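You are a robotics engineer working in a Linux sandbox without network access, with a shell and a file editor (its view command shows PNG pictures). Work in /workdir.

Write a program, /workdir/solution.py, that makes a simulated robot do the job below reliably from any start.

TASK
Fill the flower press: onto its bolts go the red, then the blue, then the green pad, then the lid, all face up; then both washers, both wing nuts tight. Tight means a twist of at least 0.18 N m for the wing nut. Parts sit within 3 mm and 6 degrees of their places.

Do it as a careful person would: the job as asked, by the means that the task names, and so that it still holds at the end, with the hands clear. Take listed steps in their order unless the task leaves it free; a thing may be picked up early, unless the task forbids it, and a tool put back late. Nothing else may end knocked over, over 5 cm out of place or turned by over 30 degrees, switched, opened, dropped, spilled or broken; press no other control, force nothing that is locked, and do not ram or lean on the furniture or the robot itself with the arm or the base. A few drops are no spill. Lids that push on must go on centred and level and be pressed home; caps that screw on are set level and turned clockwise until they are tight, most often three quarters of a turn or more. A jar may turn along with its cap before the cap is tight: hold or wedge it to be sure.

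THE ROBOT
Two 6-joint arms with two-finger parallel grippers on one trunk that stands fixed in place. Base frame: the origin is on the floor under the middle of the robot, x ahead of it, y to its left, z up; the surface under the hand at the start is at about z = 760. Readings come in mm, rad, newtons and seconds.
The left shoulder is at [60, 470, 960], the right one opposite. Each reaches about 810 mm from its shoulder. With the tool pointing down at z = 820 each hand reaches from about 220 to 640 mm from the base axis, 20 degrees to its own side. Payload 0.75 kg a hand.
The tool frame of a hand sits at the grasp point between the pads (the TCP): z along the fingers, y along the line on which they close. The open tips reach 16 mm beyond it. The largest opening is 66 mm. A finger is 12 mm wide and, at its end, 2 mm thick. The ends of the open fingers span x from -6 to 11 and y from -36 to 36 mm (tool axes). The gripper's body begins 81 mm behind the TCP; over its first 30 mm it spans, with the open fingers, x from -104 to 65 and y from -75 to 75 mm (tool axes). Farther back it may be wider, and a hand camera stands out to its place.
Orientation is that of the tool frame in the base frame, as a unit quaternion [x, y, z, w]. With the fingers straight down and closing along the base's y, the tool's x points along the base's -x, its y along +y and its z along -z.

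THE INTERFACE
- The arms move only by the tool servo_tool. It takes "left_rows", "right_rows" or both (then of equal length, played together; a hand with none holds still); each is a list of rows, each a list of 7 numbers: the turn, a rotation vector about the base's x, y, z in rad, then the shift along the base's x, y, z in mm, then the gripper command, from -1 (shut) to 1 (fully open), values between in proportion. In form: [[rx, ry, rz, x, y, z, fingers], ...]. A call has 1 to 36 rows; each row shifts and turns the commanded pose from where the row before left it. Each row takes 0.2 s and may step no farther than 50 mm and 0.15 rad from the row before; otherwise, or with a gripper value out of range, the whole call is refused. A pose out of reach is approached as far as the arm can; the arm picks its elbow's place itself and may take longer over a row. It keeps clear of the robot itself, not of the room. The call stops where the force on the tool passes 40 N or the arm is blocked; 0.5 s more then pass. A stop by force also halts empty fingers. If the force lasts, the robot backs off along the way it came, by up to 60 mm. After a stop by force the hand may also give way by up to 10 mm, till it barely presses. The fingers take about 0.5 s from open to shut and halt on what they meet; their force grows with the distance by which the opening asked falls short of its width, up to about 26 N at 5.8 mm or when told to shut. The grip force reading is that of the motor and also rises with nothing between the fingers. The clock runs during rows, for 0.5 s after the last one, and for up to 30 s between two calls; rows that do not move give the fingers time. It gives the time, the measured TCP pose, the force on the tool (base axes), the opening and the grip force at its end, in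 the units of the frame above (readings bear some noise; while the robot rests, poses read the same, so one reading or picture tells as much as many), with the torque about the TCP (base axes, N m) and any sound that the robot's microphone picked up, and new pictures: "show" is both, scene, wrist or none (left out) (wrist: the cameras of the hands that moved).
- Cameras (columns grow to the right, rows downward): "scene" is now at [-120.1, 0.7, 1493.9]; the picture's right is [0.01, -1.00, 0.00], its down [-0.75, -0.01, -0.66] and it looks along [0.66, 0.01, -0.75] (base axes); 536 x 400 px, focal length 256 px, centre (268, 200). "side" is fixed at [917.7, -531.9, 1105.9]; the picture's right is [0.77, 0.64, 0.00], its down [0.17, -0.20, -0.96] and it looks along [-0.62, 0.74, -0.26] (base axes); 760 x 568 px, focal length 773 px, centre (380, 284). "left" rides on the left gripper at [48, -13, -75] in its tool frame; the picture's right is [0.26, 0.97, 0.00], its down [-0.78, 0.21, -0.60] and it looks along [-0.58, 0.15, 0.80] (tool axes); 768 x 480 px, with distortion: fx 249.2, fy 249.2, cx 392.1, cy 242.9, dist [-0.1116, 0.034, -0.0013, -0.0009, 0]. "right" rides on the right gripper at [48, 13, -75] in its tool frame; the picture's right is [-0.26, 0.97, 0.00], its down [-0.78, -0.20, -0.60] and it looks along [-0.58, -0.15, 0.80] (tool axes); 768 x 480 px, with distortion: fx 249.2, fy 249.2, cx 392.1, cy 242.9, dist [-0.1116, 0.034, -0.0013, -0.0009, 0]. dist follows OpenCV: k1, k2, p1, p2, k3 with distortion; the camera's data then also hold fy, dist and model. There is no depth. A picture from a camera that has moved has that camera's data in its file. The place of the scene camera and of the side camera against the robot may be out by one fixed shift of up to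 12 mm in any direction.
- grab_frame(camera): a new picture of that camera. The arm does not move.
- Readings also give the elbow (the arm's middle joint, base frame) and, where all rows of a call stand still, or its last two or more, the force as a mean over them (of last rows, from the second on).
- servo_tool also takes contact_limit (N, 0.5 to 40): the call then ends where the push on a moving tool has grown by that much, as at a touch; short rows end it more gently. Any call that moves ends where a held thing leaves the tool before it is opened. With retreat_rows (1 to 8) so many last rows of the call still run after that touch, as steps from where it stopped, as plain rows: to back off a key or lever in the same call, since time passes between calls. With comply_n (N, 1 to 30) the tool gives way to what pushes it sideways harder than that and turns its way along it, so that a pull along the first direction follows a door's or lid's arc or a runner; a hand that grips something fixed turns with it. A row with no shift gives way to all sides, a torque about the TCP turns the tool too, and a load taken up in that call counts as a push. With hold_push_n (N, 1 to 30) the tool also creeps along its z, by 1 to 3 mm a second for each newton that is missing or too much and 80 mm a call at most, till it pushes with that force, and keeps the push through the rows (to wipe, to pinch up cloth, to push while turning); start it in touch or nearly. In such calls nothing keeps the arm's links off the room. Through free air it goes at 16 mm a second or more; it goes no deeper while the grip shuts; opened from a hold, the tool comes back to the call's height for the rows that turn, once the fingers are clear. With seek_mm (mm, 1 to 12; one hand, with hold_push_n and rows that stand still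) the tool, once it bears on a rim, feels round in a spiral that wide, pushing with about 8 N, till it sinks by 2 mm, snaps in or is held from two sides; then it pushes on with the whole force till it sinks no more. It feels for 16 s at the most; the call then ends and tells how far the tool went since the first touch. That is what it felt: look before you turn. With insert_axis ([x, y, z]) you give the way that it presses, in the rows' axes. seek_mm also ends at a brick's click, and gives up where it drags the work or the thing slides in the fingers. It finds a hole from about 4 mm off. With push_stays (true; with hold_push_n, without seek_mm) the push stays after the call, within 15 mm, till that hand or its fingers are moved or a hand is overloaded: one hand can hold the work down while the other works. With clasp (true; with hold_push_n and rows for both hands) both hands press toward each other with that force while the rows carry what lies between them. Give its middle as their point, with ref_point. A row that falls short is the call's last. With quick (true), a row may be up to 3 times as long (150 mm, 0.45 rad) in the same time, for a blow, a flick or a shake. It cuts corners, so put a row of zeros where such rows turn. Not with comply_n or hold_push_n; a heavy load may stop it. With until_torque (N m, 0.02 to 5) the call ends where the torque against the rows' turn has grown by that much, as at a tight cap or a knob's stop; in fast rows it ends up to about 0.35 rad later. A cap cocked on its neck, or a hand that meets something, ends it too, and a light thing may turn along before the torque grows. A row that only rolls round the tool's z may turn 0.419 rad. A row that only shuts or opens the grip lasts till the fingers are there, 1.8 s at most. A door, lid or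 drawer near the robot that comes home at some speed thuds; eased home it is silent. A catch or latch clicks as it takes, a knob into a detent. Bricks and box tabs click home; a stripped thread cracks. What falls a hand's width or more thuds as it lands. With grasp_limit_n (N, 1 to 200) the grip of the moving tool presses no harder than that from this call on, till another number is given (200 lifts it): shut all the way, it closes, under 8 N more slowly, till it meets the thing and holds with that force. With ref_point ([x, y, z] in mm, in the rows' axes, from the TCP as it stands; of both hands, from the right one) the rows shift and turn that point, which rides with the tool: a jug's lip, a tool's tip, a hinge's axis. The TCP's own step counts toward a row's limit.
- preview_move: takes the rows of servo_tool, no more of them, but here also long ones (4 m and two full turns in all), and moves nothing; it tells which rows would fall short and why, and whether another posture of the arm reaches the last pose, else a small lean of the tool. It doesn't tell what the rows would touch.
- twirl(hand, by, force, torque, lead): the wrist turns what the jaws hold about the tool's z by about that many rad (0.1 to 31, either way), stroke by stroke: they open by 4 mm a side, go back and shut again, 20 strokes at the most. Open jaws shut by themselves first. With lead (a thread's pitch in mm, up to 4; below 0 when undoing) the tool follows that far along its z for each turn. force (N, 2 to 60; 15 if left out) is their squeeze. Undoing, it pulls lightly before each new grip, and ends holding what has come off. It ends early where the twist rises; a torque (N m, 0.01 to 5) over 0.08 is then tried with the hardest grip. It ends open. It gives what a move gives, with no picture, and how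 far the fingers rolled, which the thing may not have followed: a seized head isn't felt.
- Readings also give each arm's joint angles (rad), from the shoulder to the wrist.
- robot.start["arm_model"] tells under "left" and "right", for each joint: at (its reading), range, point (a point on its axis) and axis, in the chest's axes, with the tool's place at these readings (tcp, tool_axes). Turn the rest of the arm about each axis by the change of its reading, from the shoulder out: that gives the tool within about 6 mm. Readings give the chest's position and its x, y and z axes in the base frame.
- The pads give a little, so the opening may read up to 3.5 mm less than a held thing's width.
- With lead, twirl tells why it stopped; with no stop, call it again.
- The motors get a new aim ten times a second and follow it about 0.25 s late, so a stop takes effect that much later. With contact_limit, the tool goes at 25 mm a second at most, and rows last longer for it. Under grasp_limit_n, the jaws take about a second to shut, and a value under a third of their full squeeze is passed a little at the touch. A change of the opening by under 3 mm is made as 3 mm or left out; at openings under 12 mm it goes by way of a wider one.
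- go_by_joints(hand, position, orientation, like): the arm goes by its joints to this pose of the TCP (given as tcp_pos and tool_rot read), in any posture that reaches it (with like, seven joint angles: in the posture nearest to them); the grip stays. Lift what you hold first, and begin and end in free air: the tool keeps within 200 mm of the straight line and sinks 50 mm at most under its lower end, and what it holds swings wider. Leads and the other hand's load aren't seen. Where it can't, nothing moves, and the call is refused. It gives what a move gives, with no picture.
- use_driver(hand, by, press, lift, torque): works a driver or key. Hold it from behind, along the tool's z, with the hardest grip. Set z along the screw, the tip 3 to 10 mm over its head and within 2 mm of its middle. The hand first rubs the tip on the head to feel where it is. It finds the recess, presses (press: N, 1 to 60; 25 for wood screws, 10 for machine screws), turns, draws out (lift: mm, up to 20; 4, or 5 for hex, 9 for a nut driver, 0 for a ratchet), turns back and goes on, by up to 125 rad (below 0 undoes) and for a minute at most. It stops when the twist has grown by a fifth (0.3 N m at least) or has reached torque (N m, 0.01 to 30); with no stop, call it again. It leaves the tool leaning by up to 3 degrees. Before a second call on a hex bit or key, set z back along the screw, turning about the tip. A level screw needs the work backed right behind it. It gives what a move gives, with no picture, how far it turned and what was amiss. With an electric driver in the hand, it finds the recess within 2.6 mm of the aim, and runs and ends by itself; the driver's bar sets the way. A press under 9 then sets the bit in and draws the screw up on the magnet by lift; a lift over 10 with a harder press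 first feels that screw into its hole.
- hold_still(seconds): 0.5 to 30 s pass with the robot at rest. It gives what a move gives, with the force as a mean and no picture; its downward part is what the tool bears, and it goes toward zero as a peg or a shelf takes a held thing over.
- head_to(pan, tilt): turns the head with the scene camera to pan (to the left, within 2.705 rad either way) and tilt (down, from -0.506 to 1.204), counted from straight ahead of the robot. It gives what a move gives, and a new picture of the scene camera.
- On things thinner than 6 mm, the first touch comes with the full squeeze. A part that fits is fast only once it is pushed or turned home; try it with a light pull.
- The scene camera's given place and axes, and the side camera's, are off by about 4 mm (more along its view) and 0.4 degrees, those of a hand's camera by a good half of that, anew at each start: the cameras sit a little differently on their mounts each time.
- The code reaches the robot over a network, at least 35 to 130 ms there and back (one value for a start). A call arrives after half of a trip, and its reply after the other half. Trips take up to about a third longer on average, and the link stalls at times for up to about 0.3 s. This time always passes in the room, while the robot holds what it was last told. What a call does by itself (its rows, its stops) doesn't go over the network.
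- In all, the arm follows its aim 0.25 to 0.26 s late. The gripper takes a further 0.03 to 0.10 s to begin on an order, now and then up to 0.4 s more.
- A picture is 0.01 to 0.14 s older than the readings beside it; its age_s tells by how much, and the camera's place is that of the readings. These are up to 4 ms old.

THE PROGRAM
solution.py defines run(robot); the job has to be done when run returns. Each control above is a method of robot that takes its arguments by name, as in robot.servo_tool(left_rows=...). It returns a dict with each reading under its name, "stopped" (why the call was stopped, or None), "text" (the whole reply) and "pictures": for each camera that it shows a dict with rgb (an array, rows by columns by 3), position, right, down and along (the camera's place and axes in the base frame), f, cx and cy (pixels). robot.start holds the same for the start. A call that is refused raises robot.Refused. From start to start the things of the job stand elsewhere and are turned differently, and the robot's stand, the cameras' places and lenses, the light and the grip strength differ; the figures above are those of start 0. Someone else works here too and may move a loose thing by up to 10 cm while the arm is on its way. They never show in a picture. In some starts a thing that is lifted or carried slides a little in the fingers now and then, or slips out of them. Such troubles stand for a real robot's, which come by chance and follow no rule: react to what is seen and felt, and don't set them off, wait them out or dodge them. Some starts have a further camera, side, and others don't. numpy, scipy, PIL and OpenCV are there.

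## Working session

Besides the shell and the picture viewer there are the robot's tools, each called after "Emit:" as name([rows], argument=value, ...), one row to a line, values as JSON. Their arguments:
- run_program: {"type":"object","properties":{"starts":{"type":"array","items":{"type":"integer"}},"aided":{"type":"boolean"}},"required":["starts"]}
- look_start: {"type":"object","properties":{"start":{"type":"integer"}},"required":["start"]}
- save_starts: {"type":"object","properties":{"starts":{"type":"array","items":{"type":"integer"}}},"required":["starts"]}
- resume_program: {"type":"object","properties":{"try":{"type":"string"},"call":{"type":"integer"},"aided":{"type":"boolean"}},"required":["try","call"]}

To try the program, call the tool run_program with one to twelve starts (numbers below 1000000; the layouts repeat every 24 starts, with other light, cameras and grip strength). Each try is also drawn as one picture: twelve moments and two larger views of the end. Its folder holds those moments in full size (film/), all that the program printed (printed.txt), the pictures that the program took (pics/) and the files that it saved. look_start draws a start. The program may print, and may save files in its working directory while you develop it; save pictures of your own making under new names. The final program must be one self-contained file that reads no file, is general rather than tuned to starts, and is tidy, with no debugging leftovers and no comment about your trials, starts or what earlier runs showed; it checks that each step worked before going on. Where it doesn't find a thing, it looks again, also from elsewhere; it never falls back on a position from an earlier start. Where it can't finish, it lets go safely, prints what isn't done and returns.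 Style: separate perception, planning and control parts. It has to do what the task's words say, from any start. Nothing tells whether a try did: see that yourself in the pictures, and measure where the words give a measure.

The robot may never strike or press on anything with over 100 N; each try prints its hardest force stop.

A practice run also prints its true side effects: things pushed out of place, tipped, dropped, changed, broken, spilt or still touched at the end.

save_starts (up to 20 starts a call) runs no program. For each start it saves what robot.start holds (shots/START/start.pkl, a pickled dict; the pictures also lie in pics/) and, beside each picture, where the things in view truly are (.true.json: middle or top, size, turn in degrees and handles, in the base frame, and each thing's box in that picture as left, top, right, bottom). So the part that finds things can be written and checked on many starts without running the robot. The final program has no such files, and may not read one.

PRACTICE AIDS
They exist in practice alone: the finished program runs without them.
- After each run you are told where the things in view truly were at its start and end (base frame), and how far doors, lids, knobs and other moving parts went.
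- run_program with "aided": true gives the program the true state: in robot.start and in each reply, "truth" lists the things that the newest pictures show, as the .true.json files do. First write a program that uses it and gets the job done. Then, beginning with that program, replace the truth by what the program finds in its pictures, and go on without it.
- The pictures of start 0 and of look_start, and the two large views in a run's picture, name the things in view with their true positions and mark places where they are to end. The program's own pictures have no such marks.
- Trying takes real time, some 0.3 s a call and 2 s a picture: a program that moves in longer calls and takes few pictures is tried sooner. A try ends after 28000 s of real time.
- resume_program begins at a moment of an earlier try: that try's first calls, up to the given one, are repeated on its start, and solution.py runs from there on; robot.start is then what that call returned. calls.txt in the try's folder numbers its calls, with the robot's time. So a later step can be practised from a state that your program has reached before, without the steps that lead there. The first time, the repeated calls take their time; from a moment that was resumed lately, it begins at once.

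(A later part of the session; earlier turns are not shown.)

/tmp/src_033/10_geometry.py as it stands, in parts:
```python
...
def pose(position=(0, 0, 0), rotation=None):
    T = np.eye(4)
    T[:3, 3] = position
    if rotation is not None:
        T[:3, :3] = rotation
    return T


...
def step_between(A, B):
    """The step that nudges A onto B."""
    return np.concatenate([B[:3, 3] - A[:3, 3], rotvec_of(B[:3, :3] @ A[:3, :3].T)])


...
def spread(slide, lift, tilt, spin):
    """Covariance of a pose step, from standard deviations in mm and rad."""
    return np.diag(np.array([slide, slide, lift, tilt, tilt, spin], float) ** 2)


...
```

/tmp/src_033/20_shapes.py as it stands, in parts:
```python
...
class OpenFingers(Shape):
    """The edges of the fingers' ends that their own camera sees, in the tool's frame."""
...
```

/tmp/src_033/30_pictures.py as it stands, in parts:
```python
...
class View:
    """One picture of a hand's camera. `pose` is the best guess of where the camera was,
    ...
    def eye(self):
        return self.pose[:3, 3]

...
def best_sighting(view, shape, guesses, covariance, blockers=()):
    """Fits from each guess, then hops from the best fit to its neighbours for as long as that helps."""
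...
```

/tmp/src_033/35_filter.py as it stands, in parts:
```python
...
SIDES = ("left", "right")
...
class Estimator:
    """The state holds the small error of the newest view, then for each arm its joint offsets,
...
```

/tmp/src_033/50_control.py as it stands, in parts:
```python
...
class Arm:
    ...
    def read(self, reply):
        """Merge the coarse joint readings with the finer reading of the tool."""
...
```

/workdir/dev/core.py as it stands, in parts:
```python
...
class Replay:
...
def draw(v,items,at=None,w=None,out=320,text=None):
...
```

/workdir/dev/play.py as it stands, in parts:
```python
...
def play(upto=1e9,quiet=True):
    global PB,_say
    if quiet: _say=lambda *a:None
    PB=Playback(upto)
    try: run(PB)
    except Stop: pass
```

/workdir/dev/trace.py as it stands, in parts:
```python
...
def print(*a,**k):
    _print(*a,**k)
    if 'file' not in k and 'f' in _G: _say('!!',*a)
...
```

Emit:
run_program(starts=[29,30,31,33,45,46,49,50,51,56,63,68], aided=true)

```text
start 29: the program ran to its end; ended at 889 s after 389 calls; force stops 0; side effects: none; picture: runs/033_start29/film.png
truly, at the start (base frame, mm): flower press base middle [522.0, 56.0, 794.0], turned -85.0 degrees; poppy pad middle [329.0, -37.0, 777.0], turned -91.0 degrees; cornflower pad middle [412.0, 175.0, 777.0], turned -91.0 degrees; blotter pad middle [334.0, 177.0, 777.0], turned -91.0 degrees; flower press lid middle [407.0, -39.0, 779.0], turned -91.0 degrees; thick washer middle [523.0, 195.0, 763.0], turned -70.0 degrees; thick washer middle [403.0, -183.0, 763.0], turned -102.0 degrees; wing nut middle [595.0, 251.0, 766.0], turned 141.0 degrees; wing nut middle [497.0, -138.0, 769.0], turned -14.0 degrees; drying board middle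 [371.0, 69.0, 766.0], turned -91.0 degrees
truly, at the end (base frame, mm): flower press base middle [512.0, 57.0, 794.0], turned -84.0 degrees; poppy pad middle [511.0, 56.0, 778.0], turned -84.0 degrees; cornflower pad middle [511.0, 57.0, 787.0], turned 96.0 degrees; blotter pad middle [547.0, 115.0, 781.0], turned 96.0 degrees; flower press lid middle [407.0, -39.0, 779.0], turned -91.0 degrees; thick washer middle [523.0, 195.0, 763.0], turned -70.0 degrees; thick washer middle [403.0, -183.0, 763.0], turned -102.0 degrees; wing nut middle [595.0, 251.0, 766.0], turned 141.0 degrees; wing nut middle [497.0, -138.0, 769.0], turned -14.0 degrees; round brush middle [614.0, -525.0, 775.0], turned 90.0 degrees; drying board middle [371.0, 69.0, 766.0], turned -91.0 degrees
truly, parts that move: sketchbook cover turns from 0 (shut) to 180 (open) degrees: 180 at the start, 180 to 180 on the way, 180 at the end; painted page turns from 0 (shut) to 180 (open) degrees: -0 at the start, -0 to -0 on the way, -0 at the end
Setback in 'put the green pad on': stopped in row 9 (left hand): the held thing left the tool; the commanded pose is now the measured one
Setback in 'put the green pad on': the left hand is held up
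Setback in 'put the green pad on': the left hand is held up
Setback in 'put the green pad on': no hand can get at the green pad
Setback in 'put the green pad on': no hand can get at the green pad
Setback in 'put the green pad on': no hand can get at the green pad
Setback in 'put the green pad on': no hand can get at the green pad
Not done: put the green pad on; put the lid on; find both washers; put the left washer on; put the right washer on; find both wing nuts; stand the wing nuts up; tighten the right wing nut; tighten the left wing nut; slide the press back to its place

start 30: the program ran to its end; ended at 1592 s after 813 calls; force stops 0; side effects: none; picture: runs/033_start30/film.png
truly, at the start (base frame, mm): flower press base middle [469.0, 64.0, 794.0], turned -109.0 degrees; poppy pad middle [283.0, -51.0, 777.0], turned -89.0 degrees; cornflower pad middle [358.0, 164.0, 777.0], turned -89.0 degrees; blotter pad middle [280.0, 163.0, 777.0], turned -89.0 degrees; flower press lid middle [361.0, -50.0, 779.0], turned -89.0 degrees; thick washer middle [431.0, 190.0, 763.0], turned 176.0 degrees; thick washer middle [429.0, -99.0, 763.0], turned -88.0 degrees; wing nut middle [475.0, 232.0, 766.0], turned -108.0 degrees; wing nut middle [424.0, -236.0, 766.0], turned 32.0 degrees; drying board middle [320.0, 56.0, 766.0], turned -89.0 degrees; sketchbook cover middle [699.0, -290.0, 762.0], turned to 180.0 degrees (shut 0.0, open 180.0)
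truly, at the end (base frame, mm): flower press base middle [466.0, 70.0, 794.0], turned -109.0 degrees; poppy pad middle [467.0, 71.0, 778.0], turned -109.0 degrees; cornflower pad middle [466.0, 70.0, 787.0], turned 71.0 degrees; blotter pad middle [466.0, 69.0, 796.0], turned 71.0 degrees; flower press lid middle [467.0, 71.0, 807.0], turned -109.0 degrees; thick washer middle [490.0, 140.0, 816.0], turned 168.0 degrees; thick washer middle [443.0, 0.0, 816.0], turned -47.0 degrees; wing nut middle [490.0, 140.0, 829.0], turned -34.0 degrees; wing nut middle [443.0, 0.0, 829.0], turned 49.0 degrees; round brush middle [564.0, -525.0, 775.0], turned 90.0 degrees
truly, parts that move: sketchbook cover turns from 0 (shut) to 180 (open) degrees: 180 at the start, 180 to 180 on the way, 180 at the end; painted page turns from 0 (shut) to 180 (open) degrees: -0 at the start, -0 to -0 on the way, -0 at the end
The press is filled and both wing nuts are tight.

start 31: the program ran to its end; ended at 1645 s after 858 calls; force stops 0; side effects: none; picture: runs/033_start31/film.png
truly, at the start (base frame, mm): flower press base middle [518.0, 42.0, 794.0], turned -75.0 degrees; poppy pad middle [338.0, -45.0, 777.0], turned -90.0 degrees; cornflower pad middle [416.0, 169.0, 777.0], turned -90.0 degrees; blotter pad middle [338.0, 169.0, 777.0], turned -90.0 degrees; flower press lid middle [416.0, -45.0, 779.0], turned -90.0 degrees; thick washer middle [488.0, 189.0, 763.0], turned 77.0 degrees; thick washer middle [516.0, -155.0, 763.0], turned -161.0 degrees; wing nut middle [624.0, 199.0, 766.0], turned 67.0 degrees; wing nut middle [408.0, -205.0, 766.0], turned 172.0 degrees; drying board middle [377.0, 62.0, 766.0], turned -90.0 degrees
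truly, at the end (base frame, mm): flower press base middle [499.0, 43.0, 794.0], turned -91.0 degrees; poppy pad middle [499.0, 42.0, 778.0], turned -91.0 degrees; cornflower pad middle [499.0, 42.0, 787.0], turned 89.0 degrees; blotter pad middle [500.0, 42.0, 796.0], turned 89.0 degrees; flower press lid middle [499.0, 42.0, 807.0], turned -91.0 degrees; thick washer middle [501.0, 116.0, 816.0], turned 49.0 degrees; thick washer middle [498.0, -31.0, 816.0], turned -129.0 degrees; wing nut middle [501.0, 117.0, 829.0], turned -67.0 degrees; wing nut middle [498.0, -31.0, 829.0], turned 28.0 degrees; round brush middle [614.0, -525.0, 775.0], turned 90.0 degrees
truly, parts that move: sketchbook cover turns from 0 (shut) to 180 (open) degrees: 180 at the start, 180 to 180 on the way, 180 at the end; painted page turns from 0 (shut) to 180 (open) degrees: -0 at the start, -0 to -0 on the way, -0 at the end; craft dryer switch slides from 0 (shut) to 12 (open) mm: 0 at the start, 0 to 0 on the way, 0 at the end; top art cabinet drawer slides from 0 (shut) to 415 (open) mm: 0 at the start, 0 to 0 on the way, 0 at the end
Setback in 'stand the wing nuts up': the wing nut is no longer where it was
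The press is filled and both wing nuts are tight.

start 33: the program ran to its end; ended at 1490 s after 771 calls; force stops 0; side effects: none; picture: runs/033_start33/film.png
truly, at the start (base frame, mm): flower press base middle [456.0, 81.0, 794.0], turned 88.0 degrees; poppy pad middle [281.0, 1.0, 777.0], turned -91.0 degrees; cornflower pad middle [363.0, 214.0, 777.0], turned -91.0 degrees; blotter pad middle [285.0, 215.0, 777.0], turned -91.0 degrees; flower press lid middle [359.0, 0.0, 779.0], turned -91.0 degrees; thick washer middle [459.0, 248.0, 763.0], turned 152.0 degrees; thick washer middle [425.0, -47.0, 763.0], turned -117.0 degrees; wing nut middle [519.0, 107.0, 766.0], turned 105.0 degrees; wing nut middle [444.0, -117.0, 766.0], turned 26.0 degrees; drying board middle [322.0, 107.0, 766.0], turned -91.0 degrees; sketchbook cover middle [699.0, -240.0, 762.0], turned to 180.0 degrees (shut 0.0, open 180.0)
truly, at the end (base frame, mm): flower press base middle [456.0, 74.0, 794.0], turned 88.0 degrees; poppy pad middle [455.0, 73.0, 778.0], turned -91.0 degrees; cornflower pad middle [455.0, 73.0, 787.0], turned 89.0 degrees; blotter pad middle [456.0, 73.0, 796.0], turned 88.0 degrees; flower press lid middle [456.0, 73.0, 807.0], turned -92.0 degrees; thick washer middle [457.0, 148.0, 816.0], turned 144.0 degrees; thick washer middle [454.0, 0.0, 816.0], turned -145.0 degrees; wing nut middle [458.0, 148.0, 829.0], turned -35.0 degrees; wing nut middle [453.0, 0.0, 829.0], turned -32.0 degrees; round brush middle [564.0, -475.0, 775.0], turned 90.0 degrees; drying board middle [322.0, 107.0, 766.0], turned -91.0 degrees
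truly, parts that move: sketchbook cover turns from 0 (shut) to 180 (open) degrees: 180 at the start, 180 to 180 on the way, 180 at the end; painted page turns from 0 (shut) to 180 (open) degrees: -0 at the start, -0 to -0 on the way, -0 at the end
The press is filled and both wing nuts are tight.

start 45: the program ran to its end; ended at 2188 s after 907 calls; force stops 0; side effects: none; picture: runs/033_start45/film.png
truly, at the start (base frame, mm): flower press base middle [445.0, 69.0, 794.0], turned -99.0 degrees; poppy pad middle [278.0, 6.0, 777.0], turned -91.0 degrees; cornflower pad middle [359.0, 219.0, 777.0], turned -91.0 degrees; blotter pad middle [281.0, 220.0, 777.0], turned -91.0 degrees; flower press lid middle [356.0, 5.0, 779.0], turned -91.0 degrees; thick washer middle [469.0, 213.0, 763.0], turned -102.0 degrees; thick washer middle [460.0, -55.0, 763.0], turned 130.0 degrees; wing nut middle [649.0, 198.0, 766.0], turned -23.0 degrees; wing nut middle [457.0, -127.0, 766.0], turned -129.0 degrees; drying board middle [318.0, 112.0, 766.0], turned -91.0 degrees
truly, at the end (base frame, mm): flower press base middle [443.0, 70.0, 794.0], turned -99.0 degrees; poppy pad middle [444.0, 71.0, 778.0], turned -99.0 degrees; cornflower pad middle [454.0, 111.0, 821.0], turned 79.0 degrees; blotter pad middle [281.0, 220.0, 777.0], turned -91.0 degrees; flower press lid middle [356.0, 5.0, 779.0], turned -91.0 degrees; thick washer middle [469.0, 213.0, 763.0], turned -102.0 degrees; thick washer middle [460.0, -55.0, 763.0], turned 130.0 degrees; wing nut middle [649.0, 198.0, 766.0], turned -23.0 degrees; wing nut middle [457.0, -127.0, 766.0], turned -129.0 degrees; round brush middle [564.0, -475.0, 775.0], turned 90.0 degrees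; drying board middle [318.0, 112.0, 766.0], turned -91.0 degrees
truly, parts that move: sketchbook cover turns from 0 (shut) to 180 (open) degrees: 180 at the start, 180 to 180 on the way, 180 at the end; painted page turns from 0 (shut) to 180 (open) degrees: -0 at the start, -0 to -0 on the way, -0 at the end; top art cabinet drawer slides from 0 (shut) to 415 (open) mm: 0 at the start, 0 to 0 on the way, 0 at the end
Setback in 'put the blue pad on': stopped in row 9 (left hand): the held thing left the tool; the commanded pose is now the measured one
Setback in 'put the blue pad on': the blue pad is not in sight
Setback in 'put the blue pad on': the blue pad is not in sight
Setback in 'put the blue pad on': the blue pad is not in sight
Setback in 'put the blue pad on': the blue pad is not in sight
Setback in 'put the blue pad on': the blue pad is not in sight
Setback in 'put the blue pad on': the blue pad is not in sight
Not done: put the blue pad on; put the green pad on; put the lid on; find both washers; put the left washer on; put the right washer on; find both wing nuts; stand the wing nuts up; tighten the right wing nut; tighten the left wing nut; slide the press back to its place

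start 46: the program ran to its end; ended at 1622 s after 855 calls; force stops 0; side effects: none; picture: runs/033_start46/film.png
truly, at the start (base frame, mm): flower press base middle [463.0, 115.0, 794.0], turned -91.0 degrees; poppy pad middle [288.0, 5.0, 777.0], turned -90.0 degrees; cornflower pad middle [366.0, 219.0, 777.0], turned -90.0 degrees; blotter pad middle [288.0, 219.0, 777.0], turned -90.0 degrees; flower press lid middle [407.0, -182.0, 766.0], turned 159.0 degrees; thick washer middle [468.0, 246.0, 763.0], turned -94.0 degrees; thick washer middle [424.0, -3.0, 763.0], turned -82.0 degrees; wing nut middle [579.0, 265.0, 766.0], turned 13.0 degrees; wing nut middle [462.0, -60.0, 766.0], turned -89.0 degrees; drying board middle [327.0, 112.0, 766.0], turned -90.0 degrees
truly, at the end (base frame, mm): flower press base middle [463.0, 113.0, 794.0], turned -92.0 degrees; poppy pad middle [463.0, 112.0, 778.0], turned -92.0 degrees; cornflower pad middle [462.0, 112.0, 787.0], turned 88.0 degrees; blotter pad middle [463.0, 112.0, 796.0], turned 88.0 degrees; flower press lid middle [464.0, 114.0, 807.0], turned 88.0 degrees; thick washer middle [466.0, 187.0, 816.0], turned -54.0 degrees; thick washer middle [461.0, 40.0, 816.0], turned -129.0 degrees; wing nut middle [466.0, 187.0, 829.0], turned -84.0 degrees; wing nut middle [460.0, 39.0, 829.0], turned -141.0 degrees; round brush middle [564.0, -475.0, 775.0], turned 90.0 degrees; drying board middle [327.0, 112.0, 766.0], turned -90.0 degrees
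truly, parts that move: sketchbook cover turns from 0 (shut) to 180 (open) degrees: 180 at the start, 180 to 180 on the way, 180 at the end; painted page turns from 0 (shut) to 180 (open) degrees: -0 at the start, -0 to -0 on the way, -0 at the end
The press is filled and both wing nuts are tight.

start 49: the program ran to its end; ended at 1499 s after 705 calls; force stops 0; side effects: none; picture: runs/033_start49/film.png
truly, at the start (base frame, mm): flower press base middle [460.0, 101.0, 794.0], turned -90.0 degrees; poppy pad middle [293.0, -7.0, 777.0], turned -93.0 degrees; cornflower pad middle [383.0, 202.0, 777.0], turned -93.0 degrees; blotter pad middle [305.0, 207.0, 777.0], turned -93.0 degrees; flower press lid middle [370.0, -90.0, 777.0], turned -81.0 degrees; thick washer middle [479.0, 252.0, 763.0], turned -89.0 degrees; thick washer middle [453.0, -56.0, 763.0], turned -116.0 degrees; wing nut middle [488.0, 269.0, 766.0], turned 159.0 degrees; wing nut middle [465.0, -110.0, 766.0], turned -2.0 degrees; drying board middle [338.0, 98.0, 766.0], turned -93.0 degrees
truly, at the end (base frame, mm): flower press base middle [376.0, 194.0, 805.0], turned -80.0 degrees; poppy pad middle [377.0, 196.0, 789.0], turned -80.0 degrees; cornflower pad middle [395.0, 196.0, 798.0], turned -95.0 degrees; blotter pad middle [302.0, 153.0, 777.0], turned -92.0 degrees; flower press lid middle [371.0, -143.0, 777.0], turned -80.0 degrees; thick washer middle [479.0, 252.0, 763.0], turned -89.0 degrees; thick washer middle [453.0, -56.0, 763.0], turned -116.0 degrees; wing nut middle [488.0, 269.0, 766.0], turned 159.0 degrees; wing nut middle [465.0, -110.0, 766.0], turned -2.0 degrees; round brush middle [564.0, -475.0, 775.0], turned 90.0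 degrees
truly, parts that move: sketchbook cover turns from 0 (shut) to 180 (open) degrees: 180 at the start, 180 to 180 on the way, 180 at the end; painted page turns from 0 (shut) to 180 (open) degrees: -0 at the start, -0 to -0 on the way, -0 at the end; top art cabinet drawer slides from 0 (shut) to 415 (open) mm: 0 at the start, 0 to 0 on the way, 0 at the end; second art cabinet drawer slides from 0 (shut) to 415 (open) mm: 0 at the start, 0 to 0 on the way, 0 at the end
Setback in 'put the red pad on': the red pad is no longer where it was
Setback in 'put the red pad on': the red pad is no longer where it was
Setback in 'put the red pad on': the red pad is no longer where it was
Setback in 'put the blue pad on': the blue pad is no longer where it was
Setback in 'put the blue pad on': the blue pad is no longer where it was
Setback in 'put the blue pad on': the blue pad is no longer where it was
Setback in 'put the blue pad on': the blue pad sticks on the bolts
Setback in 'put the blue pad on': the press is no longer where it was
Setback in 'put the blue pad on': the press is not in sight
Setback in 'put the blue pad on': the press is not in sight
Not done: put the blue pad on; put the green pad on; put the lid on; find both washers; put the left washer on; put the right washer on; find both wing nuts; stand the wing nuts up; tighten the right wing nut; tighten the left wing nut; slide the press back to its place

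start 50: the program ran to its end; ended at 1544 s after 778 calls; force stops 0; side effects: none; picture: runs/033_start50/film.png
truly, at the start (base frame, mm): flower press base middle [492.0, 62.0, 794.0], turned -90.0 degrees; poppy pad middle [338.0, -45.0, 777.0], turned -90.0 degrees; cornflower pad middle [416.0, 169.0, 777.0], turned -90.0 degrees; blotter pad middle [338.0, 169.0, 777.0], turned -90.0 degrees; flower press lid middle [496.0, -210.0, 766.0], turned -84.0 degrees; thick washer middle [521.0, 202.0, 763.0], turned -75.0 degrees; thick washer middle [426.0, -203.0, 763.0], turned 66.0 degrees; wing nut middle [666.0, 52.0, 766.0], turned -43.0 degrees; wing nut middle [516.0, -56.0, 766.0], turned -30.0 degrees; drying board middle [377.0, 62.0, 766.0], turned -90.0 degrees
truly, at the end (base frame, mm): flower press base middle [491.0, 59.0, 794.0], turned -90.0 degrees; poppy pad middle [491.0, 58.0, 778.0], turned -90.0 degrees; cornflower pad middle [491.0, 58.0, 787.0], turned 90.0 degrees; blotter pad middle [491.0, 60.0, 796.0], turned 89.0 degrees; flower press lid middle [490.0, 59.0, 807.0], turned -90.0 degrees; thick washer middle [491.0, 133.0, 816.0], turned -91.0 degrees; thick washer middle [491.0, -15.0, 816.0], turned 142.0 degrees; wing nut middle [491.0, 133.0, 829.0], turned -39.0 degrees; wing nut middle [491.0, -15.0, 829.0], turned -176.0 degrees; round brush middle [614.0, -525.0, 775.0], turned 90.0 degrees
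truly, parts that move: sketchbook cover turns from 0 (shut) to 180 (open) degrees: 180 at the start, 180 to 180 on the way, 180 at the end; painted page turns from 0 (shut) to 180 (open) degrees: -0 at the start, -0 to -0 on the way, -0 at the end
The press is filled and both wing nuts are tight.

start 51: the program ran to its end; ended at 1909 s after 966 calls; force stops 0; side effects: none; picture: runs/033_start51/film.png
truly, at the start (base frame, mm): flower press base middle [442.0, 112.0, 794.0], turned -90.0 degrees; poppy pad middle [285.0, 7.0, 777.0], turned -91.0 degrees; cornflower pad middle [368.0, 219.0, 777.0], turned -91.0 degrees; blotter pad middle [290.0, 221.0, 777.0], turned -91.0 degrees; flower press lid middle [440.0, -62.0, 776.0], turned -180.0 degrees; thick washer middle [432.0, -25.0, 763.0], turned -101.0 degrees; wing nut middle [520.0, 60.0, 766.0], turned 85.0 degrees; wing nut middle [444.0, -130.0, 766.0], turned -64.0 degrees; drying board middle [327.0, 113.0, 766.0], turned -91.0 degrees
truly, at the end (base frame, mm): flower press base middle [445.0, 115.0, 794.0], turned -90.0 degrees; poppy pad middle [444.0, 116.0, 778.0], turned -90.0 degrees; cornflower pad middle [445.0, 116.0, 787.0], turned 90.0 degrees; blotter pad middle [444.0, 116.0, 796.0], turned 90.0 degrees; flower press lid middle [444.0, 116.0, 807.0], turned -90.0 degrees; thick washer middle [444.0, 189.0, 816.0], turned 112.0 degrees; wing nut middle [444.0, 189.0, 829.0], turned -51.0 degrees; wing nut middle [445.0, 41.0, 829.0], turned -123.0 degrees; round brush middle [564.0, -475.0, 775.0], turned 90.0 degrees; drying board middle [327.0, 113.0, 766.0], turned -91.0 degrees
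truly, parts that move: sketchbook cover turns from 0 (shut) to 180 (open) degrees: 180 at the start, 180 to 180 on the way, 180 at the end; painted page turns from 0 (shut) to 180 (open) degrees: -0 at the start, -0 to -0 on the way, -0 at the end
Setback in 'stand the wing nuts up': the wing nut is no longer where it was
Setback in 'stand the wing nuts up': stopped in row 3 (left hand): the held thing left the tool; the commanded pose is now the measured one
The press is filled and both wing nuts are tight.

start 56: the program ran to its end; ended at 1667 s after 886 calls; force stops 0; side effects: none; picture: runs/033_start56/film.png
truly, at the start (base frame, mm): flower press base middle [497.0, 56.0, 794.0], turned -92.0 degrees; poppy pad middle [335.0, -53.0, 777.0], turned -91.0 degrees; cornflower pad middle [417.0, 160.0, 777.0], turned -91.0 degrees; blotter pad middle [339.0, 161.0, 777.0], turned -91.0 degrees; flower press lid middle [418.0, -188.0, 773.0], turned 94.0 degrees; thick washer middle [493.0, 198.0, 763.0], turned 33.0 degrees; thick washer middle [489.0, -68.0, 763.0], turned -79.0 degrees; wing nut middle [598.0, 65.0, 766.0], turned -53.0 degrees; wing nut middle [521.0, -161.0, 769.0], turned -14.0 degrees; drying board middle [376.0, 54.0, 766.0], turned -91.0 degrees
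truly, at the end (base frame, mm): flower press base middle [495.0, 54.0, 794.0], turned -92.0 degrees; poppy pad middle [495.0, 53.0, 778.0], turned -92.0 degrees; cornflower pad middle [495.0, 53.0, 787.0], turned -92.0 degrees; blotter pad middle [494.0, 55.0, 796.0], turned 88.0 degrees; flower press lid middle [494.0, 55.0, 807.0], turned -93.0 degrees; thick washer middle [498.0, 128.0, 816.0], turned 35.0 degrees; thick washer middle [492.0, -19.0, 816.0], turned -115.0 degrees; wing nut middle [498.0, 128.0, 829.0], turned -50.0 degrees; wing nut middle [492.0, -20.0, 829.0], turned 20.0 degrees; round brush middle [614.0, -525.0, 775.0], turned 90.0 degrees
truly, parts that move: sketchbook cover turns from 0 (shut) to 180 (open) degrees: 180 at the start, 180 to 180 on the way, 180 at the end; painted page turns from 0 (shut) to 180 (open) degrees: -0 at the start, -0 to -0 on the way, -0 at the end
Setback in 'put the blue pad on': stopped in row 11 (left hand): the held thing left the tool; the commanded pose is now the measured one
The press is filled and both wing nuts are tight.

start 63: the program ran to its end; ended at 1711 s after 839 calls; force stops 0; side effects: none; picture: runs/033_start63/film.png
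truly, at the start (base frame, mm): flower press base middle [519.0, 52.0, 794.0], turned -96.0 degrees; poppy pad middle [338.0, -45.0, 777.0], turned -90.0 degrees; cornflower pad middle [416.0, 169.0, 777.0], turned -90.0 degrees; blotter pad middle [338.0, 169.0, 777.0], turned -90.0 degrees; flower press lid middle [487.0, -199.0, 766.0], turned -3.0 degrees; thick washer middle [510.0, 191.0, 763.0], turned 158.0 degrees; thick washer middle [385.0, -183.0, 763.0], turned -133.0 degrees; wing nut middle [662.0, 231.0, 766.0], turned -170.0 degrees; wing nut middle [504.0, -140.0, 766.0], turned 6.0 degrees; drying board middle [377.0, 62.0, 766.0], turned -90.0 degrees
truly, at the end (base frame, mm): flower press base middle [519.0, 51.0, 794.0], turned -98.0 degrees; poppy pad middle [519.0, 51.0, 778.0], turned -98.0 degrees; cornflower pad middle [519.0, 51.0, 787.0], turned 82.0 degrees; blotter pad middle [519.0, 50.0, 796.0], turned 82.0 degrees; flower press lid middle [519.0, 52.0, 807.0], turned 82.0 degrees; thick washer middle [529.0, 125.0, 816.0], turned 154.0 degrees; thick washer middle [510.0, -22.0, 816.0], turned 25.0 degrees; wing nut middle [529.0, 125.0, 829.0], turned -34.0 degrees; wing nut middle [509.0, -22.0, 829.0], turned -145.0 degrees; round brush middle [614.0, -525.0, 775.0], turned 90.0 degrees; drying board middle [377.0, 62.0, 766.0], turned -90.0 degrees
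truly, parts that move: sketchbook cover turns from 0 (shut) to 180 (open) degrees: 180 at the start, 180 to 180 on the way, 180 at the end; painted page turns from 0 (shut) to 180 (open) degrees: -0 at the start, -0 to -0 on the way, -0 at the end; top art cabinet drawer slides from 0 (shut) to 415 (open) mm: 0 at the start, 0 to 0 on the way, 0 at the end
The press is filled and both wing nuts are tight.

start 68: the program ran to its end; ended at 1679 s after 834 calls; force stops 0; side effects: none; picture: runs/033_start68/film.png
truly, at the start (base frame, mm): flower press base middle [442.0, 112.0, 794.0], turned -90.0 degrees; poppy pad middle [280.0, -31.0, 777.0], turned -92.0 degrees; cornflower pad middle [364.0, 181.0, 777.0], turned -92.0 degrees; blotter pad middle [286.0, 183.0, 777.0], turned -92.0 degrees; flower press lid middle [386.0, -134.0, 775.0], turned 89.0 degrees; thick washer middle [431.0, 241.0, 763.0], turned 8.0 degrees; thick washer middle [443.0, -154.0, 763.0], turned -137.0 degrees; wing nut middle [544.0, 128.0, 766.0], turned 124.0 degrees; wing nut middle [452.0, -77.0, 766.0], turned 53.0 degrees; drying board middle [322.0, 75.0, 766.0], turned -92.0 degrees; sketchbook cover middle [699.0, -240.0, 762.0], turned to 180.0 degrees (shut 0.0, open 180.0)
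truly, at the end (base frame, mm): flower press base middle [440.0, 112.0, 794.0], turned -90.0 degrees; poppy pad middle [440.0, 111.0, 778.0], turned -90.0 degrees; cornflower pad middle [439.0, 112.0, 787.0], turned 90.0 degrees; blotter pad middle [439.0, 112.0, 796.0], turned 91.0 degrees; flower press lid middle [439.0, 111.0, 807.0], turned 90.0 degrees; thick washer middle [439.0, 186.0, 816.0], turned 38.0 degrees; thick washer middle [440.0, 38.0, 816.0], turned -60.0 degrees; wing nut middle [440.0, 186.0, 829.0], turned 125.0 degrees; wing nut middle [440.0, 38.0, 829.0], turned -113.0 degrees; round brush middle [564.0, -475.0, 775.0], turned 90.0 degrees; drying board middle [322.0, 75.0, 766.0], turned -92.0 degrees
truly, parts that move: sketchbook cover turns from 0 (shut) to 180 (open) degrees: 180 at the start, 180 to 180 on the way, 180 at the end; painted page turns from 0 (shut) to 180 (open) degrees: -0 at the start, -0 to -0 on the way, -0 at the end; top art cabinet drawer slides from 0 (shut) to 415 (open) mm: 0 at the start, 0 to 0 on the way, 0 at the end
Setback in 'tighten the left wing nut': the press is no longer where it was
The press is filled and both wing nuts are tight.
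```

```bash
cd /workdir; head -90 runs/033_start49/trace.txt | cut -c1-170
```

```text
   0     0 == find the parts cpu 1
   0     0 survey 0
   1     1  reset_aim -> right False
   3     6  reset_aim -> left False
  71   136  _accept -> lid False 0.77 (367.0 -92.1 770.8 y98.7 t6.2)
  71   136  _accept -> lid False 0.59 (204.5 302.2 769.1 y89.5 t9.3)
  71   136  _accept -> lid False 0.66 (202.0 98.7 765.3 y89.7 t34.3)
  71   136  _accept -> lid False 0.45 (562.9 319.2 771.7 y31.7 t3.2)
  71   136  _accept -> lid False 0.00 None
  71   136  inspect lid [366.89 -93.41 782.74]
  81   188  _accept -> lid True 0.77 (367.5 -91.8 771.0 y98.7 t5.9)
  81   188  _accept -> washer True 0.72 (449.7 -59.6 760.0 y0.0 t0.0)
  81   188  _accept -> washer False 0.67 (478.5 248.6 760.0 y0.0 t0.0)
  81   188  _accept -> washer False 0.42 (736.2 -426.5 760.0 y-0.0 t0.0)
  81   188  _accept -> washer False 0.00 None
  81   188  _accept -> washer False 0.00 None
  81   188  _accept -> washer False 0.00 (650.1 -411.2 770.0 y15.0 t90.0)
  81   188  inspect washer [478.5  248.59 766.99]
  91   217  _accept -> washer False 0.53 (479.3 246.2 760.0 y-0.0 t0.0)
  91   217  inspect washer [ 739. -420.  767.]
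 101   241  _accept -> washer False 0.00 (728.6 -422.5 770.0 y105.0 t90.0)
 101   241  _accept -> wing nut True 0.56 (462.8 -104.2 766.6 y-1.2 t89.0)
 101   241  _accept -> wing nut False 0.41 (484.1 256.8 766.5 y158.0 t89.5)
 101   241  _accept -> wing nut False 0.28 (777.4 -98.1 760.0 y8.3 t0.0)
 101   241  _accept -> wing nut False 0.00 (499.9 -318.0 760.0 y75.0 t0.0)
 101   241  _accept -> wing nut False 0.30 (345.2 -125.2 762.4 y94.7 t9.7)
 101   241  _accept -> wing nut False 0.00 None
 101   241  inspect wing nut [487.13 264.19 766.52]
 111   287  _accept -> wing nut True 0.46 (484.4 256.1 766.7 y158.1 t90.3)
 111   287 survey -> 
      press (458.2 98.0 759.8 y89.5 t0.1) True
      lid (367.5 -91.8 771.0 y98.7 t5.9) True
      red pad (290.0 -8.8 773.2 y86.2 t0.2) True
      blue pad (381.9 199.8 773.1 y86.2 t0.1) True
      green pad (304.0 205.0 773.0 y86.3 t0.1) True
      washer (449.7 -59.6 760.0 y0.0 t0.0) True
      wing nut (462.8 -104.2 766.6 y-1.2 t89.0) True
      wing nut (484.4 256.1 766.7 y158.1 t90.3) True
      [-0.05 -0.01 -0.69  1.37  3.06  1.82] [ 5.41 -0.84  1.91]
      [ 0.46  0.11 -0.37 -2.61  0.51  2.47] [-5.48  0.96 -0.63]
 111   287 == put the red pad on cpu 82
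 111   287 pick left red pad (290.0 -8.8 773.2 y86.2 t0.2) stacking_grips c0.8 lean 10/10 goal (458.2 98.0 773.8 y89.5 t0.1)
 116   298  _follow -> red pad Slab None
 119   301  _follow -> red pad Slab None
 122   304  _follow -> red pad Slab None
 122   304 !! Setback in 'put the red pad on': the red pad is no longer where it was
 124   308 inspect red pad [289.99  -8.74 782.16]
 133   325 _accept -> red pad True 0.79 (289.0 -13.3 773.3 y86.3 t0.6)
 133   325 pick left red pad (289.0 -13.3 773.3 y86.3 t0.6) stacking_grips c0.5 lean 5/5 goal (458.2 98.0 773.8 y-90.5 t0.1)
 138   345  _follow -> red pad Slab None
 141   348  _follow -> red pad Slab None
 144   350  _follow -> red pad Slab None
 144   350 !! Setback in 'put the red pad on': the red pad is no longer where it was
 146   355 inspect red pad [288.91 -13.28 782.29]
 155   373 _accept -> red pad True 0.81 (288.9 -13.1 772.9 y86.2 t0.2)
 155   373 pick left red pad (288.9 -13.1 772.9 y86.2 t0.2) stacking_grips c1.2 lean 15/15 goal (458.2 98.0 773.8 y-90.5 t0.1)
 161   392  _follow -> red pad Slab None
 164   395  _follow -> red pad Slab None
 167   398  _follow -> red pad Slab None
 167   398 !! Setback in 'put the red pad on': the red pad is no longer where it was
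 169   402 inspect red pad [288.83 -13.12 781.86]
 178   420 _accept -> red pad True 0.70 (290.1 -13.2 773.0 y86.3 t0.3)
 178   420 pick left red pad (290.1 -13.2 773.0 y86.3 t0.3) stacking_grips c1.2 lean 20/20 goal (458.2 98.0 773.8 y89.5 t0.1)
 183   439  _follow -> red pad Slab 0.88 n208 d[ 0.82 -3.13  0.55  0.01  0.13 -0.21]
 186   442  _follow -> red pad Slab 0.84 n207 d[ 0.3  -0.34 -0.06 -0.05 -0.   -0.02]
 188   445  _lower_around -> miss [ 0.32 -0.02  0.66 -0.05 -0.22 -0.01]
 189   447  shut_on -> True 49.0
 193   456 held_pose -> [-0.71  1.43 -1.27 -0.13  0.72  0.98] False
 193   456 _follow -> press Press 0.67 n84 d[ 1.63 -2.06  2.26  0.2  -0.   -0.64]
 193   456 _follow -> press Bolt 0.80 n31 d[-0.03 -0.29 -0.04  0.05  0.08  0.  ]
 193   456 _follow -> press Bolt 0.60 n27 d[-0.    0.08 -0.1   0.02 -0.07 -0.  ]
 196   462 held_pose -> [-1.18  1.98 -0.04  0.22  0.03  1.46] False
 196   462 _follow -> press Press 0.61 n118 d[-1.93 -1.39 -0.56 -0.23  0.26 -0.09]
 196   462 _follow -> press Bolt 0.75 n50 d[-0.52 -1.96  0.34  0.32 -0.02  0.2 ]
 196   462 _follow -> press Bolt 0.79 n33 d[-0.03  0.08 -0.08  0.    0.05 -0.02]
 199   472 _touch_down -> landing [-0.5   0.62] miss [ 0.91 -0.81  0.54 -0.41 -0.58 -0.19] F[-1.5 -0.5  1.8]
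 201   473 held_pose -> [-1.2   1.99  0.01  0.41 -0.47  1.3 ] False
 201   473 depth_on -> 0.5
 206   482 _touch_down -> landing [-0.58  0.61] miss [ 0.85 -0.43  0.47 -0.17 -0.62 -0.02] F[-2.1  1.3  1.4]
 208   483 held_pose -> [-1.24  1.99 -0.08  0.56 -0.66  1.22] False
 208   483 depth_on -> 0.6
 214   494 _touch_down -> landing [-0.16  0.25] miss [ 0.11  0.15  0.17  0.06 -0.3  -0.11] F[-2.1  1.8  4.2]
 216   495 held_pose -> [-1.23  1.99 -0.05  0.51 -0.58  1.23] False
 216   495 depth_on -> 0.7
 224   508 _touch_down -> landing [-0.45  0.63] miss [ 0.12  0.    0.26  0.2  -0.44 -0.19] F[-1.5  1.3  5.1]
 226   509 held_pose -> [-1.2   1.99  0.02  0.43 -0.35  1.25] False
 226   509 depth_on -> 0.8
 231   516 held_pose -> [-1.19  2.   -0.01  0.4  -0.36  1.26] False
 231   516 _follow -> press Press 0.59 n111 d[ 1.18 -0.    0.89  0.53 -0.1  -0.21]
 231   516 _follow -> press Bolt 0.67 n47 d[-0.14 -1.11  0.14  0.06 -0.27  0.06]
```

View /workdir/runs/033_start49/film.png

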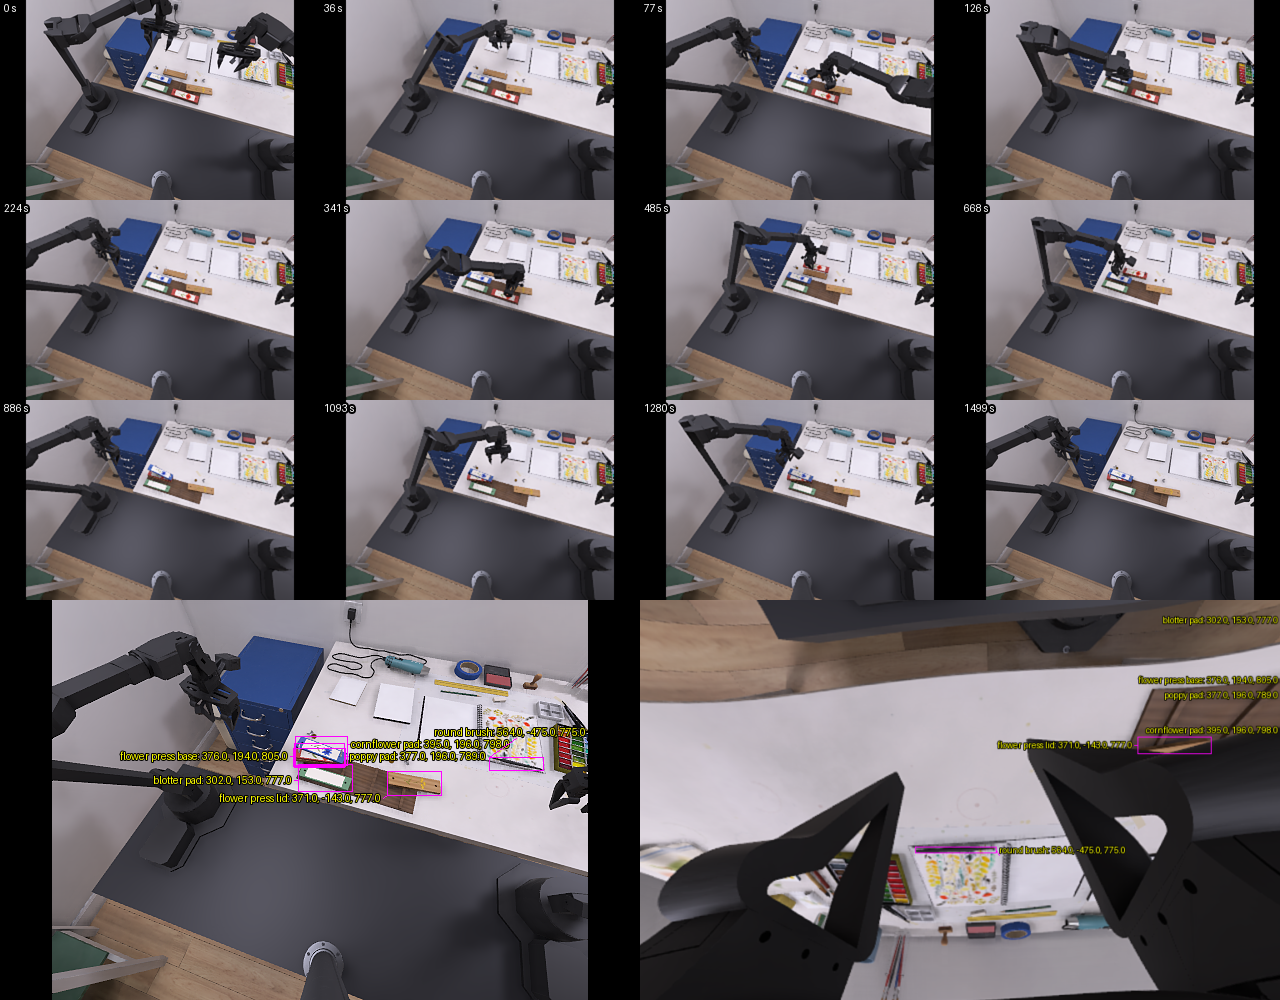

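```bash
cd /workdir; export OMP_NUM_THREADS=1 OPENBLAS_NUM_THREADS=1; sed -n '/^class OpenFingers/,/^class Gripper/p' src/20_shapes.py; sed -n '/^def draw/,/^def calibrated/p' dev/core.py; cat > /tmp/b1.py <<'EOF'
import sys
RUN=sys.argv[1]
exec(open('/workdir/dev/play.py').read())
_af=Estimator.absorb_fingers; IM=[]
def af(s,side,rgb):
    cam=s.cameras[side]; m0=cam.mount.copy()
    v=View(rgb,cam,None,None); v.pose=cam.mount
    starts=[pose((x,y,0)) for x in (-3,0,3) for y in (-3,0,3)]
    si=best_sighting(v,OpenFingers(),starts,spread(3,3,.006,.006))
    _af(s,side,rgb)
    print(side,'support %.2f'%si.support,step_between(np.eye(4),si.pose)*[1,1,1,57,57,57],'mount step',step_between(m0,cam.mount)*[1,1,1,57,57,57],cam.mount[:3,3])
Estimator.absorb_fingers=af
play(int(sys.argv[2]))
for s in SIDES: print(s,job.hands.cameras[s].mount[:3,3])
EOF
python3 /tmp/b1.py 033_start49 75
```

```text
class OpenFingers(Shape):
    """The edges of the fingers' ends that their own camera sees, in the tool's frame."""

    size = FULL_OPENING
    EDGES = np.array([[(8.89, 2.88, 13.48), (13.07, 11.08, -6.52), (1, 1, 0.5)],
                      [(7.6, -0.18, 14.98), (-0.2, -0.18, 14.98), (0, 0, 1)],
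                      [(-1.71, -0.03, 13.48), (-15.91, 3.85, -26.52), (-1, -1, 0)]])

    def outline(self, eye):
        out = Outline()
        for side in (-1, 1):
            for a, b, outward in self.EDGES * [1, side, 1]:
                gap = Y_AXIS * side * FULL_OPENING / 2
                out.line(a + gap, b + gap, 1.5, outward, DARK_INSIDE, 1.0, "finger")
        return out.done()


class Gripper(Shape):
def draw(v,items,at=None,w=None,out=320,text=None):
    if at is None: k=1;o=np.zeros(2);im=v.rgb.clip(0,255).astype(np.uint8)
    else:
        u=v.pixels(np.array([at]))[0]; n=int(max(249*w/np.linalg.norm(at-v.eye),20)); k=out/n; o=u-(n-1)/2
        im=cv2.resize(cv2.getRectSubPix(v.rgb.clip(0,255).astype(np.uint8),(n,n),tuple(np.clip(u,-100,900).tolist())),(out,out),interpolation=cv2.INTER_CUBIC)
    for sh,T,col in items:
        for u in v.expected_edges(sh,T).pixel: cv2.circle(im,tuple((((u-o+.5)*k-.5)*16).round().astype(int).tolist()),10,col,-1,cv2.LINE_AA,4)
    if text: cv2.putText(im,text,(3,16),0,.5,(255,0,0),1,cv2.LINE_AA)
    return im
def calibrated(run):
left support 0.70 [-2.45 -0.81 -0.08 -0.29 -0.06 -1.09] mount step [2.55 1.85 0.01 0.22 0.06 0.91] [ 50.25 -10.3  -75.28]
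right support 0.93 [ 0.21 -2.88  2.16 -0.05  0.14  0.02] mount step [-0.04  2.88 -2.02  0.03 -0.12 -0.03] [ 48.    14.62 -78.4 ]
left support 0.78 [ 0.04 -0.41  0.44 -0.3  -0.23 -0.4 ] mount step [-0.22  1.02 -0.62  0.24  0.18  0.33] [ 50.37  -9.84 -76.3 ]
right support 0.95 [-0.03  0.1   0.13  0.11 -0.04  0.03] mount step [-0.01 -0.24 -0.18 -0.09  0.03 -0.02] [ 48.13  14.69 -78.35]
left [ 50.6  -10.56 -76.79]
right [ 48.18  14.88 -78.11]
```

```bash
cd /workdir; sed -n '91,260p' runs/033_start49/trace.txt | grep -v "held_pose\|_accept.*False" | cut -c1-140 | head -95
```

```text
 231   516 _follow -> press Bolt 0.47 n36 d[ 0.25  0.03 -0.12  0.02 -0.11  0.11]
 234   522 _follow -> press Press 0.76 n114 d[-0.68 -3.93 -2.21 -0.17  0.37  0.36]
 234   522 absorb -> press REJECTED
 234   522 _follow -> press Bolt 0.78 n49 d[-2.12 -2.34 -0.46 -0.11  0.07  0.43]
 234   522 _follow -> press Bolt 0.77 n33 d[-0.06  0.11 -0.18  0.02  0.02 -0.01]
 237   533 _touch_down -> landing [0.19 0.59] miss [ 1.87 -2.58  8.7  -0.86 -0.98 -0.26] F[-0.8  1.4 -1. ]
 239   534 depth_on -> 8.3
 241   539 let_go (458.6 95.6 775.0 y89.3 t1.5)
 245   545 _follow -> red pad Slab 0.87 n197 d[ 0.16 -0.22 -2.76 -1.   -0.46 -0.02]
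 245   545 == put the blue pad on cpu 117
 245   545 pick left blue pad (381.8 199.9 773.1 y86.2 t0.1) stacking_grips c0.2 lean 15/15 goal (459.1 95.3 782.8 y-91.1 t0.2)
 249   555  _follow -> blue pad Slab 0.90 n173 d[-2.86  0.21 -2.36  0.09 -0.28 -0.04]
 249   555  absorb -> blue pad REJECTED
 252   558  _follow -> blue pad Slab None
 255   561  _follow -> blue pad Slab None
 255   561 !! Setback in 'put the blue pad on': the blue pad is no longer where it was
 257   565 inspect blue pad [381.84 199.92 782.1 ]
 266   581 _accept -> blue pad True 0.82 (382.8 198.1 769.8 y86.3 t2.3)
 266   581 pick left blue pad (382.8 198.1 769.8 y86.3 t2.3) stacking_grips c0.3 lean 5/5 goal (459.1 95.3 782.8 y-91.1 t0.2)
 271   599  _follow -> blue pad Slab None
 274   602  _follow -> blue pad Slab None
 277   605  _follow -> blue pad Slab None
 277   605 !! Setback in 'put the blue pad on': the blue pad is no longer where it was
 279   609 inspect blue pad [382.44 198.05 778.8 ]
 288   625 _accept -> blue pad True 0.81 (382.3 198.0 770.2 y86.3 t1.2)
 288   625 pick left blue pad (382.3 198.0 770.2 y86.3 t1.2) stacking_grips c0.4 lean 25/25 goal (459.1 95.3 782.8 y-91.1 t0.2)
 293   637  _follow -> blue pad Slab None
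 296   640  _follow -> blue pad Slab None
 299   643  _follow -> blue pad Slab None
 299   643 !! Setback in 'put the blue pad on': the blue pad is no longer where it was
 301   647 inspect blue pad [382.12 197.96 779.22]
 310   663 _accept -> blue pad True 0.82 (382.3 198.0 770.3 y86.3 t0.7)
 310   663 pick left blue pad (382.3 198.0 770.3 y86.3 t0.7) stacking_grips c0.4 lean 5/5 goal (459.1 95.3 782.8 y88.9 t0.2)
 315   670  _follow -> blue pad Slab 0.90 n198 d[ 1.04 -2.79  0.26 -0.11  0.34 -0.09]
 318   673  _follow -> blue pad Slab 0.89 n184 d[ 0.2  -0.53 -0.21 -0.01  0.4   0.01]
 322   679  _lower_around -> miss [-0.52  0.01  0.04  0.05  0.26 -0.05]
 323   686  shut_on -> True 49.0
 327   694 _follow -> press Press 0.75 n67 d[-0.17  1.41 -2.24  0.01 -0.53  0.38]
 327   694 _follow -> press Bolt 0.66 n24 d[-0.61  0.72 -0.02 -0.16 -0.05  0.2 ]
 327   694 _follow -> press Bolt 0.82 n16 d[-1.61  0.22 -0.18 -0.02 -0.07 -0.77]
 330   699 _follow -> press Press 0.69 n99 d[ 0.08  0.08 -0.62  0.22 -0.68  0.71]
 330   699 _follow -> press Bolt 0.60 n37 d[ 0.26 -0.73  0.27 -0.05  0.05 -0.1 ]
 330   699 _follow -> press Bolt 0.75 n32 d[ 0.05  0.37 -0.5   0.05  0.03 -0.01]
 334   710 _touch_down -> landing [-0.56 -0.11] miss [ 2.69 -1.71  6.96 -0.34 -0.64  0.1 ] F[ 0.7 -0.3 -0.2]
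 336   711 depth_on -> 6.6
 339   722 !! Setback in 'put the blue pad on': the blue pad sticks on the bolts
 340   727 let_go (394.2 187.8 799.6 y86.2 t3.8)
 342   732 inspect blue pad [393.74 188.19 808.57]
 343   733  reset_aim -> left False
 353   750 inspect blue pad [415. 309. 775.]
 399   865 inspect blue pad [394. 150. 775.]
 409   903 inspect blue pad [691. 477. 775.]
 455  1008 _accept -> blue pad True 0.81 (395.3 193.0 822.4 y84.8 t12.4)
 455  1008 pick left blue pad (395.3 193.0 822.4 y84.8 t12.4) stacking_grips c0.3 lean 13/25 goal (458.6 96.1 782.8 y89.1 t0.2)
 461  1032  _follow -> blue pad Slab 0.87 n191 d[-0.45 -3.78 -0.02  0.07  0.3  -0.  ]
 464  1035  _follow -> blue pad Slab 0.86 n178 d[-0.06 -0.53 -0.25  0.04  0.26  0.07]
 466  1038  _lower_around -> miss [-0.61 -0.5   0.69 -0.04  0.07 -0.03]
 467  1040  shut_on -> True 49.0
 471  1045 _follow -> press Press None
 471  1045 _follow -> press Bolt None
 471  1045 _follow -> press Bolt None
 474  1051 _follow -> press Press None
 474  1051 _follow -> press Bolt None
 474  1051 _follow -> press Bolt None
 474  1051 !! Setback in 'put the blue pad on': the press is no longer where it was
 477  1059 let_go (394.4 189.6 823.3 y84.8 t12.4)
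 479  1064 inspect blue pad [394.65 187.69 832.09]
 489  1080 _accept -> blue pad True 0.83 (393.6 192.1 792.7 y84.4 t3.2)
 489  1080 inspect press [458.59  96.33 782.8 ]
 535  1164 inspect press [355. 267. 789.]
 582  1252 inspect press [355. 264. 789.]
 592  1274 !! Setback in 'put the blue pad on': the press is not in sight
 592  1274 inspect press [355. 264. 789.]
 601  1292 inspect press [379.04 190.23 783.06]
 647  1380 inspect press [355. 267. 789.]
 694  1469 inspect press [355. 264. 789.]
 704  1491 !! Setback in 'put the blue pad on': the press is not in sight
 705  1499 !! Not done: put the blue pad on; put the green pad on; put the lid on; find both washers; put the left washer on; put the right 
 705  1499 end cpu 264
```

```bash
cd /workdir; export OMP_NUM_THREADS=1 OPENBLAS_NUM_THREADS=1; cat dev/rl.py; cat > /tmp/b2.py <<'EOF'
exec(open('/workdir/dev/core.py').read())
R=Replay('033_start49/'); st=R.L[0][2]; cam=R.cams['left']
v=View(st['pictures']['left']['rgb'],cam,None,None); v.pose=cam.mount
res=[]
for x,y,z in itertools.product((-6,-3,0,3,6),(-6,-4,-2,0,2,4,6),(-3,0,3)):
    s=best_sighting(v,OpenFingers(),[pose((x,y,z))],spread(3,3,.006,.006)); res.append((s.support,step_between(np.eye(4),s.pose)*[1,1,1,57,57,57],(x,y,z),s))
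res.sort(key=lambda r:-r[0])
for r in res[:14]: print('%.2f'%r[0],r[1],r[2])
old=best_sighting(v,OpenFingers(),[pose((x,y,0)) for x in (-3,0,3) for y in (-3,0,3)],spread(3,3,.006,.006))
im=draw(v,[(OpenFingers(),old.pose,(255,0,0)),(OpenFingers(),res[0][3].pose,(0,255,0))])
cv2.imwrite('/workdir/viz/a.png',cv2.resize(im[120:360,150:620,::-1],None,fx=2,fy=2))
EOF
python3 /tmp/b2.py
```

```text
import pickle,cv2,numpy as np,glob
def load(run,rgb=True):
    p=glob.glob(f'/workdir/runs/{run}{"" if run.endswith("/") else "*/"}log.pkl')[0]
    out=[]
    with open(p,'rb') as f:
        while True:
            try: out.append(pickle.load(f))
            except Exception: break
    if rgb:
        for n,kw,d in out:
            for p in d['pictures'].values(): dec(p)
    return out
def dec(p):
    if 'rgb' not in p: p['rgb']=cv2.imdecode(p['png'],1)
    return p
def save(name,rgb): cv2.imwrite('/workdir/viz/'+name,np.ascontiguousarray(rgb[...,::-1]))
def tile(ims,n):
    h=max(i.shape[0] for i in ims);w=max(i.shape[1] for i in ims)
    o=np.zeros((h*((len(ims)+n-1)//n),w*n,3),np.uint8)
    for k,i in enumerate(ims): o[k//n*h:k//n*h+i.shape[0],k%n*w:k%n*w+i.shape[1]]=i
    return o
0.83 [-4.7   2.33  7.12  0.19 -0.02  0.33] (-6, 4, 3)
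0.83 [-4.68  2.33  7.04  0.21 -0.02  0.34] (-6, 2, -3)
0.83 [-4.7   2.34  7.16  0.2  -0.01  0.34] (-6, 2, 3)
0.83 [-4.7   2.33  7.14  0.21 -0.02  0.34] (-6, 2, 0)
0.83 [-4.69  2.33  7.07  0.19  0.    0.34] (-3, 4, -3)
0.83 [-4.69  2.34  7.06  0.2   0.02  0.35] (-3, 2, 0)
0.83 [-4.68  2.34  7.06  0.2   0.01  0.34] (-3, 2, -3)
0.83 [-4.72  2.33  7.21  0.21 -0.02  0.33] (-3, 2, 3)
0.77 [ 0.36  4.8  -6.89  0.68 -0.21  2.19] (0, 4, -3)
0.77 [ 0.36  4.81 -6.89  0.69 -0.2   2.2 ] (0, 6, -3)
0.76 [ 0.34  4.82 -6.75  0.66 -0.19  2.19] (0, 6, 0)
0.76 [ 0.34  4.82 -6.75  0.65 -0.19  2.19] (0, 4, 0)
0.73 [-2.52 -0.78  0.3  -0.23 -0.08 -1.06] (0, 0, 3)
0.73 [-2.5  -0.79  0.18 -0.25 -0.07 -1.07] (-3, -2, -3)
```

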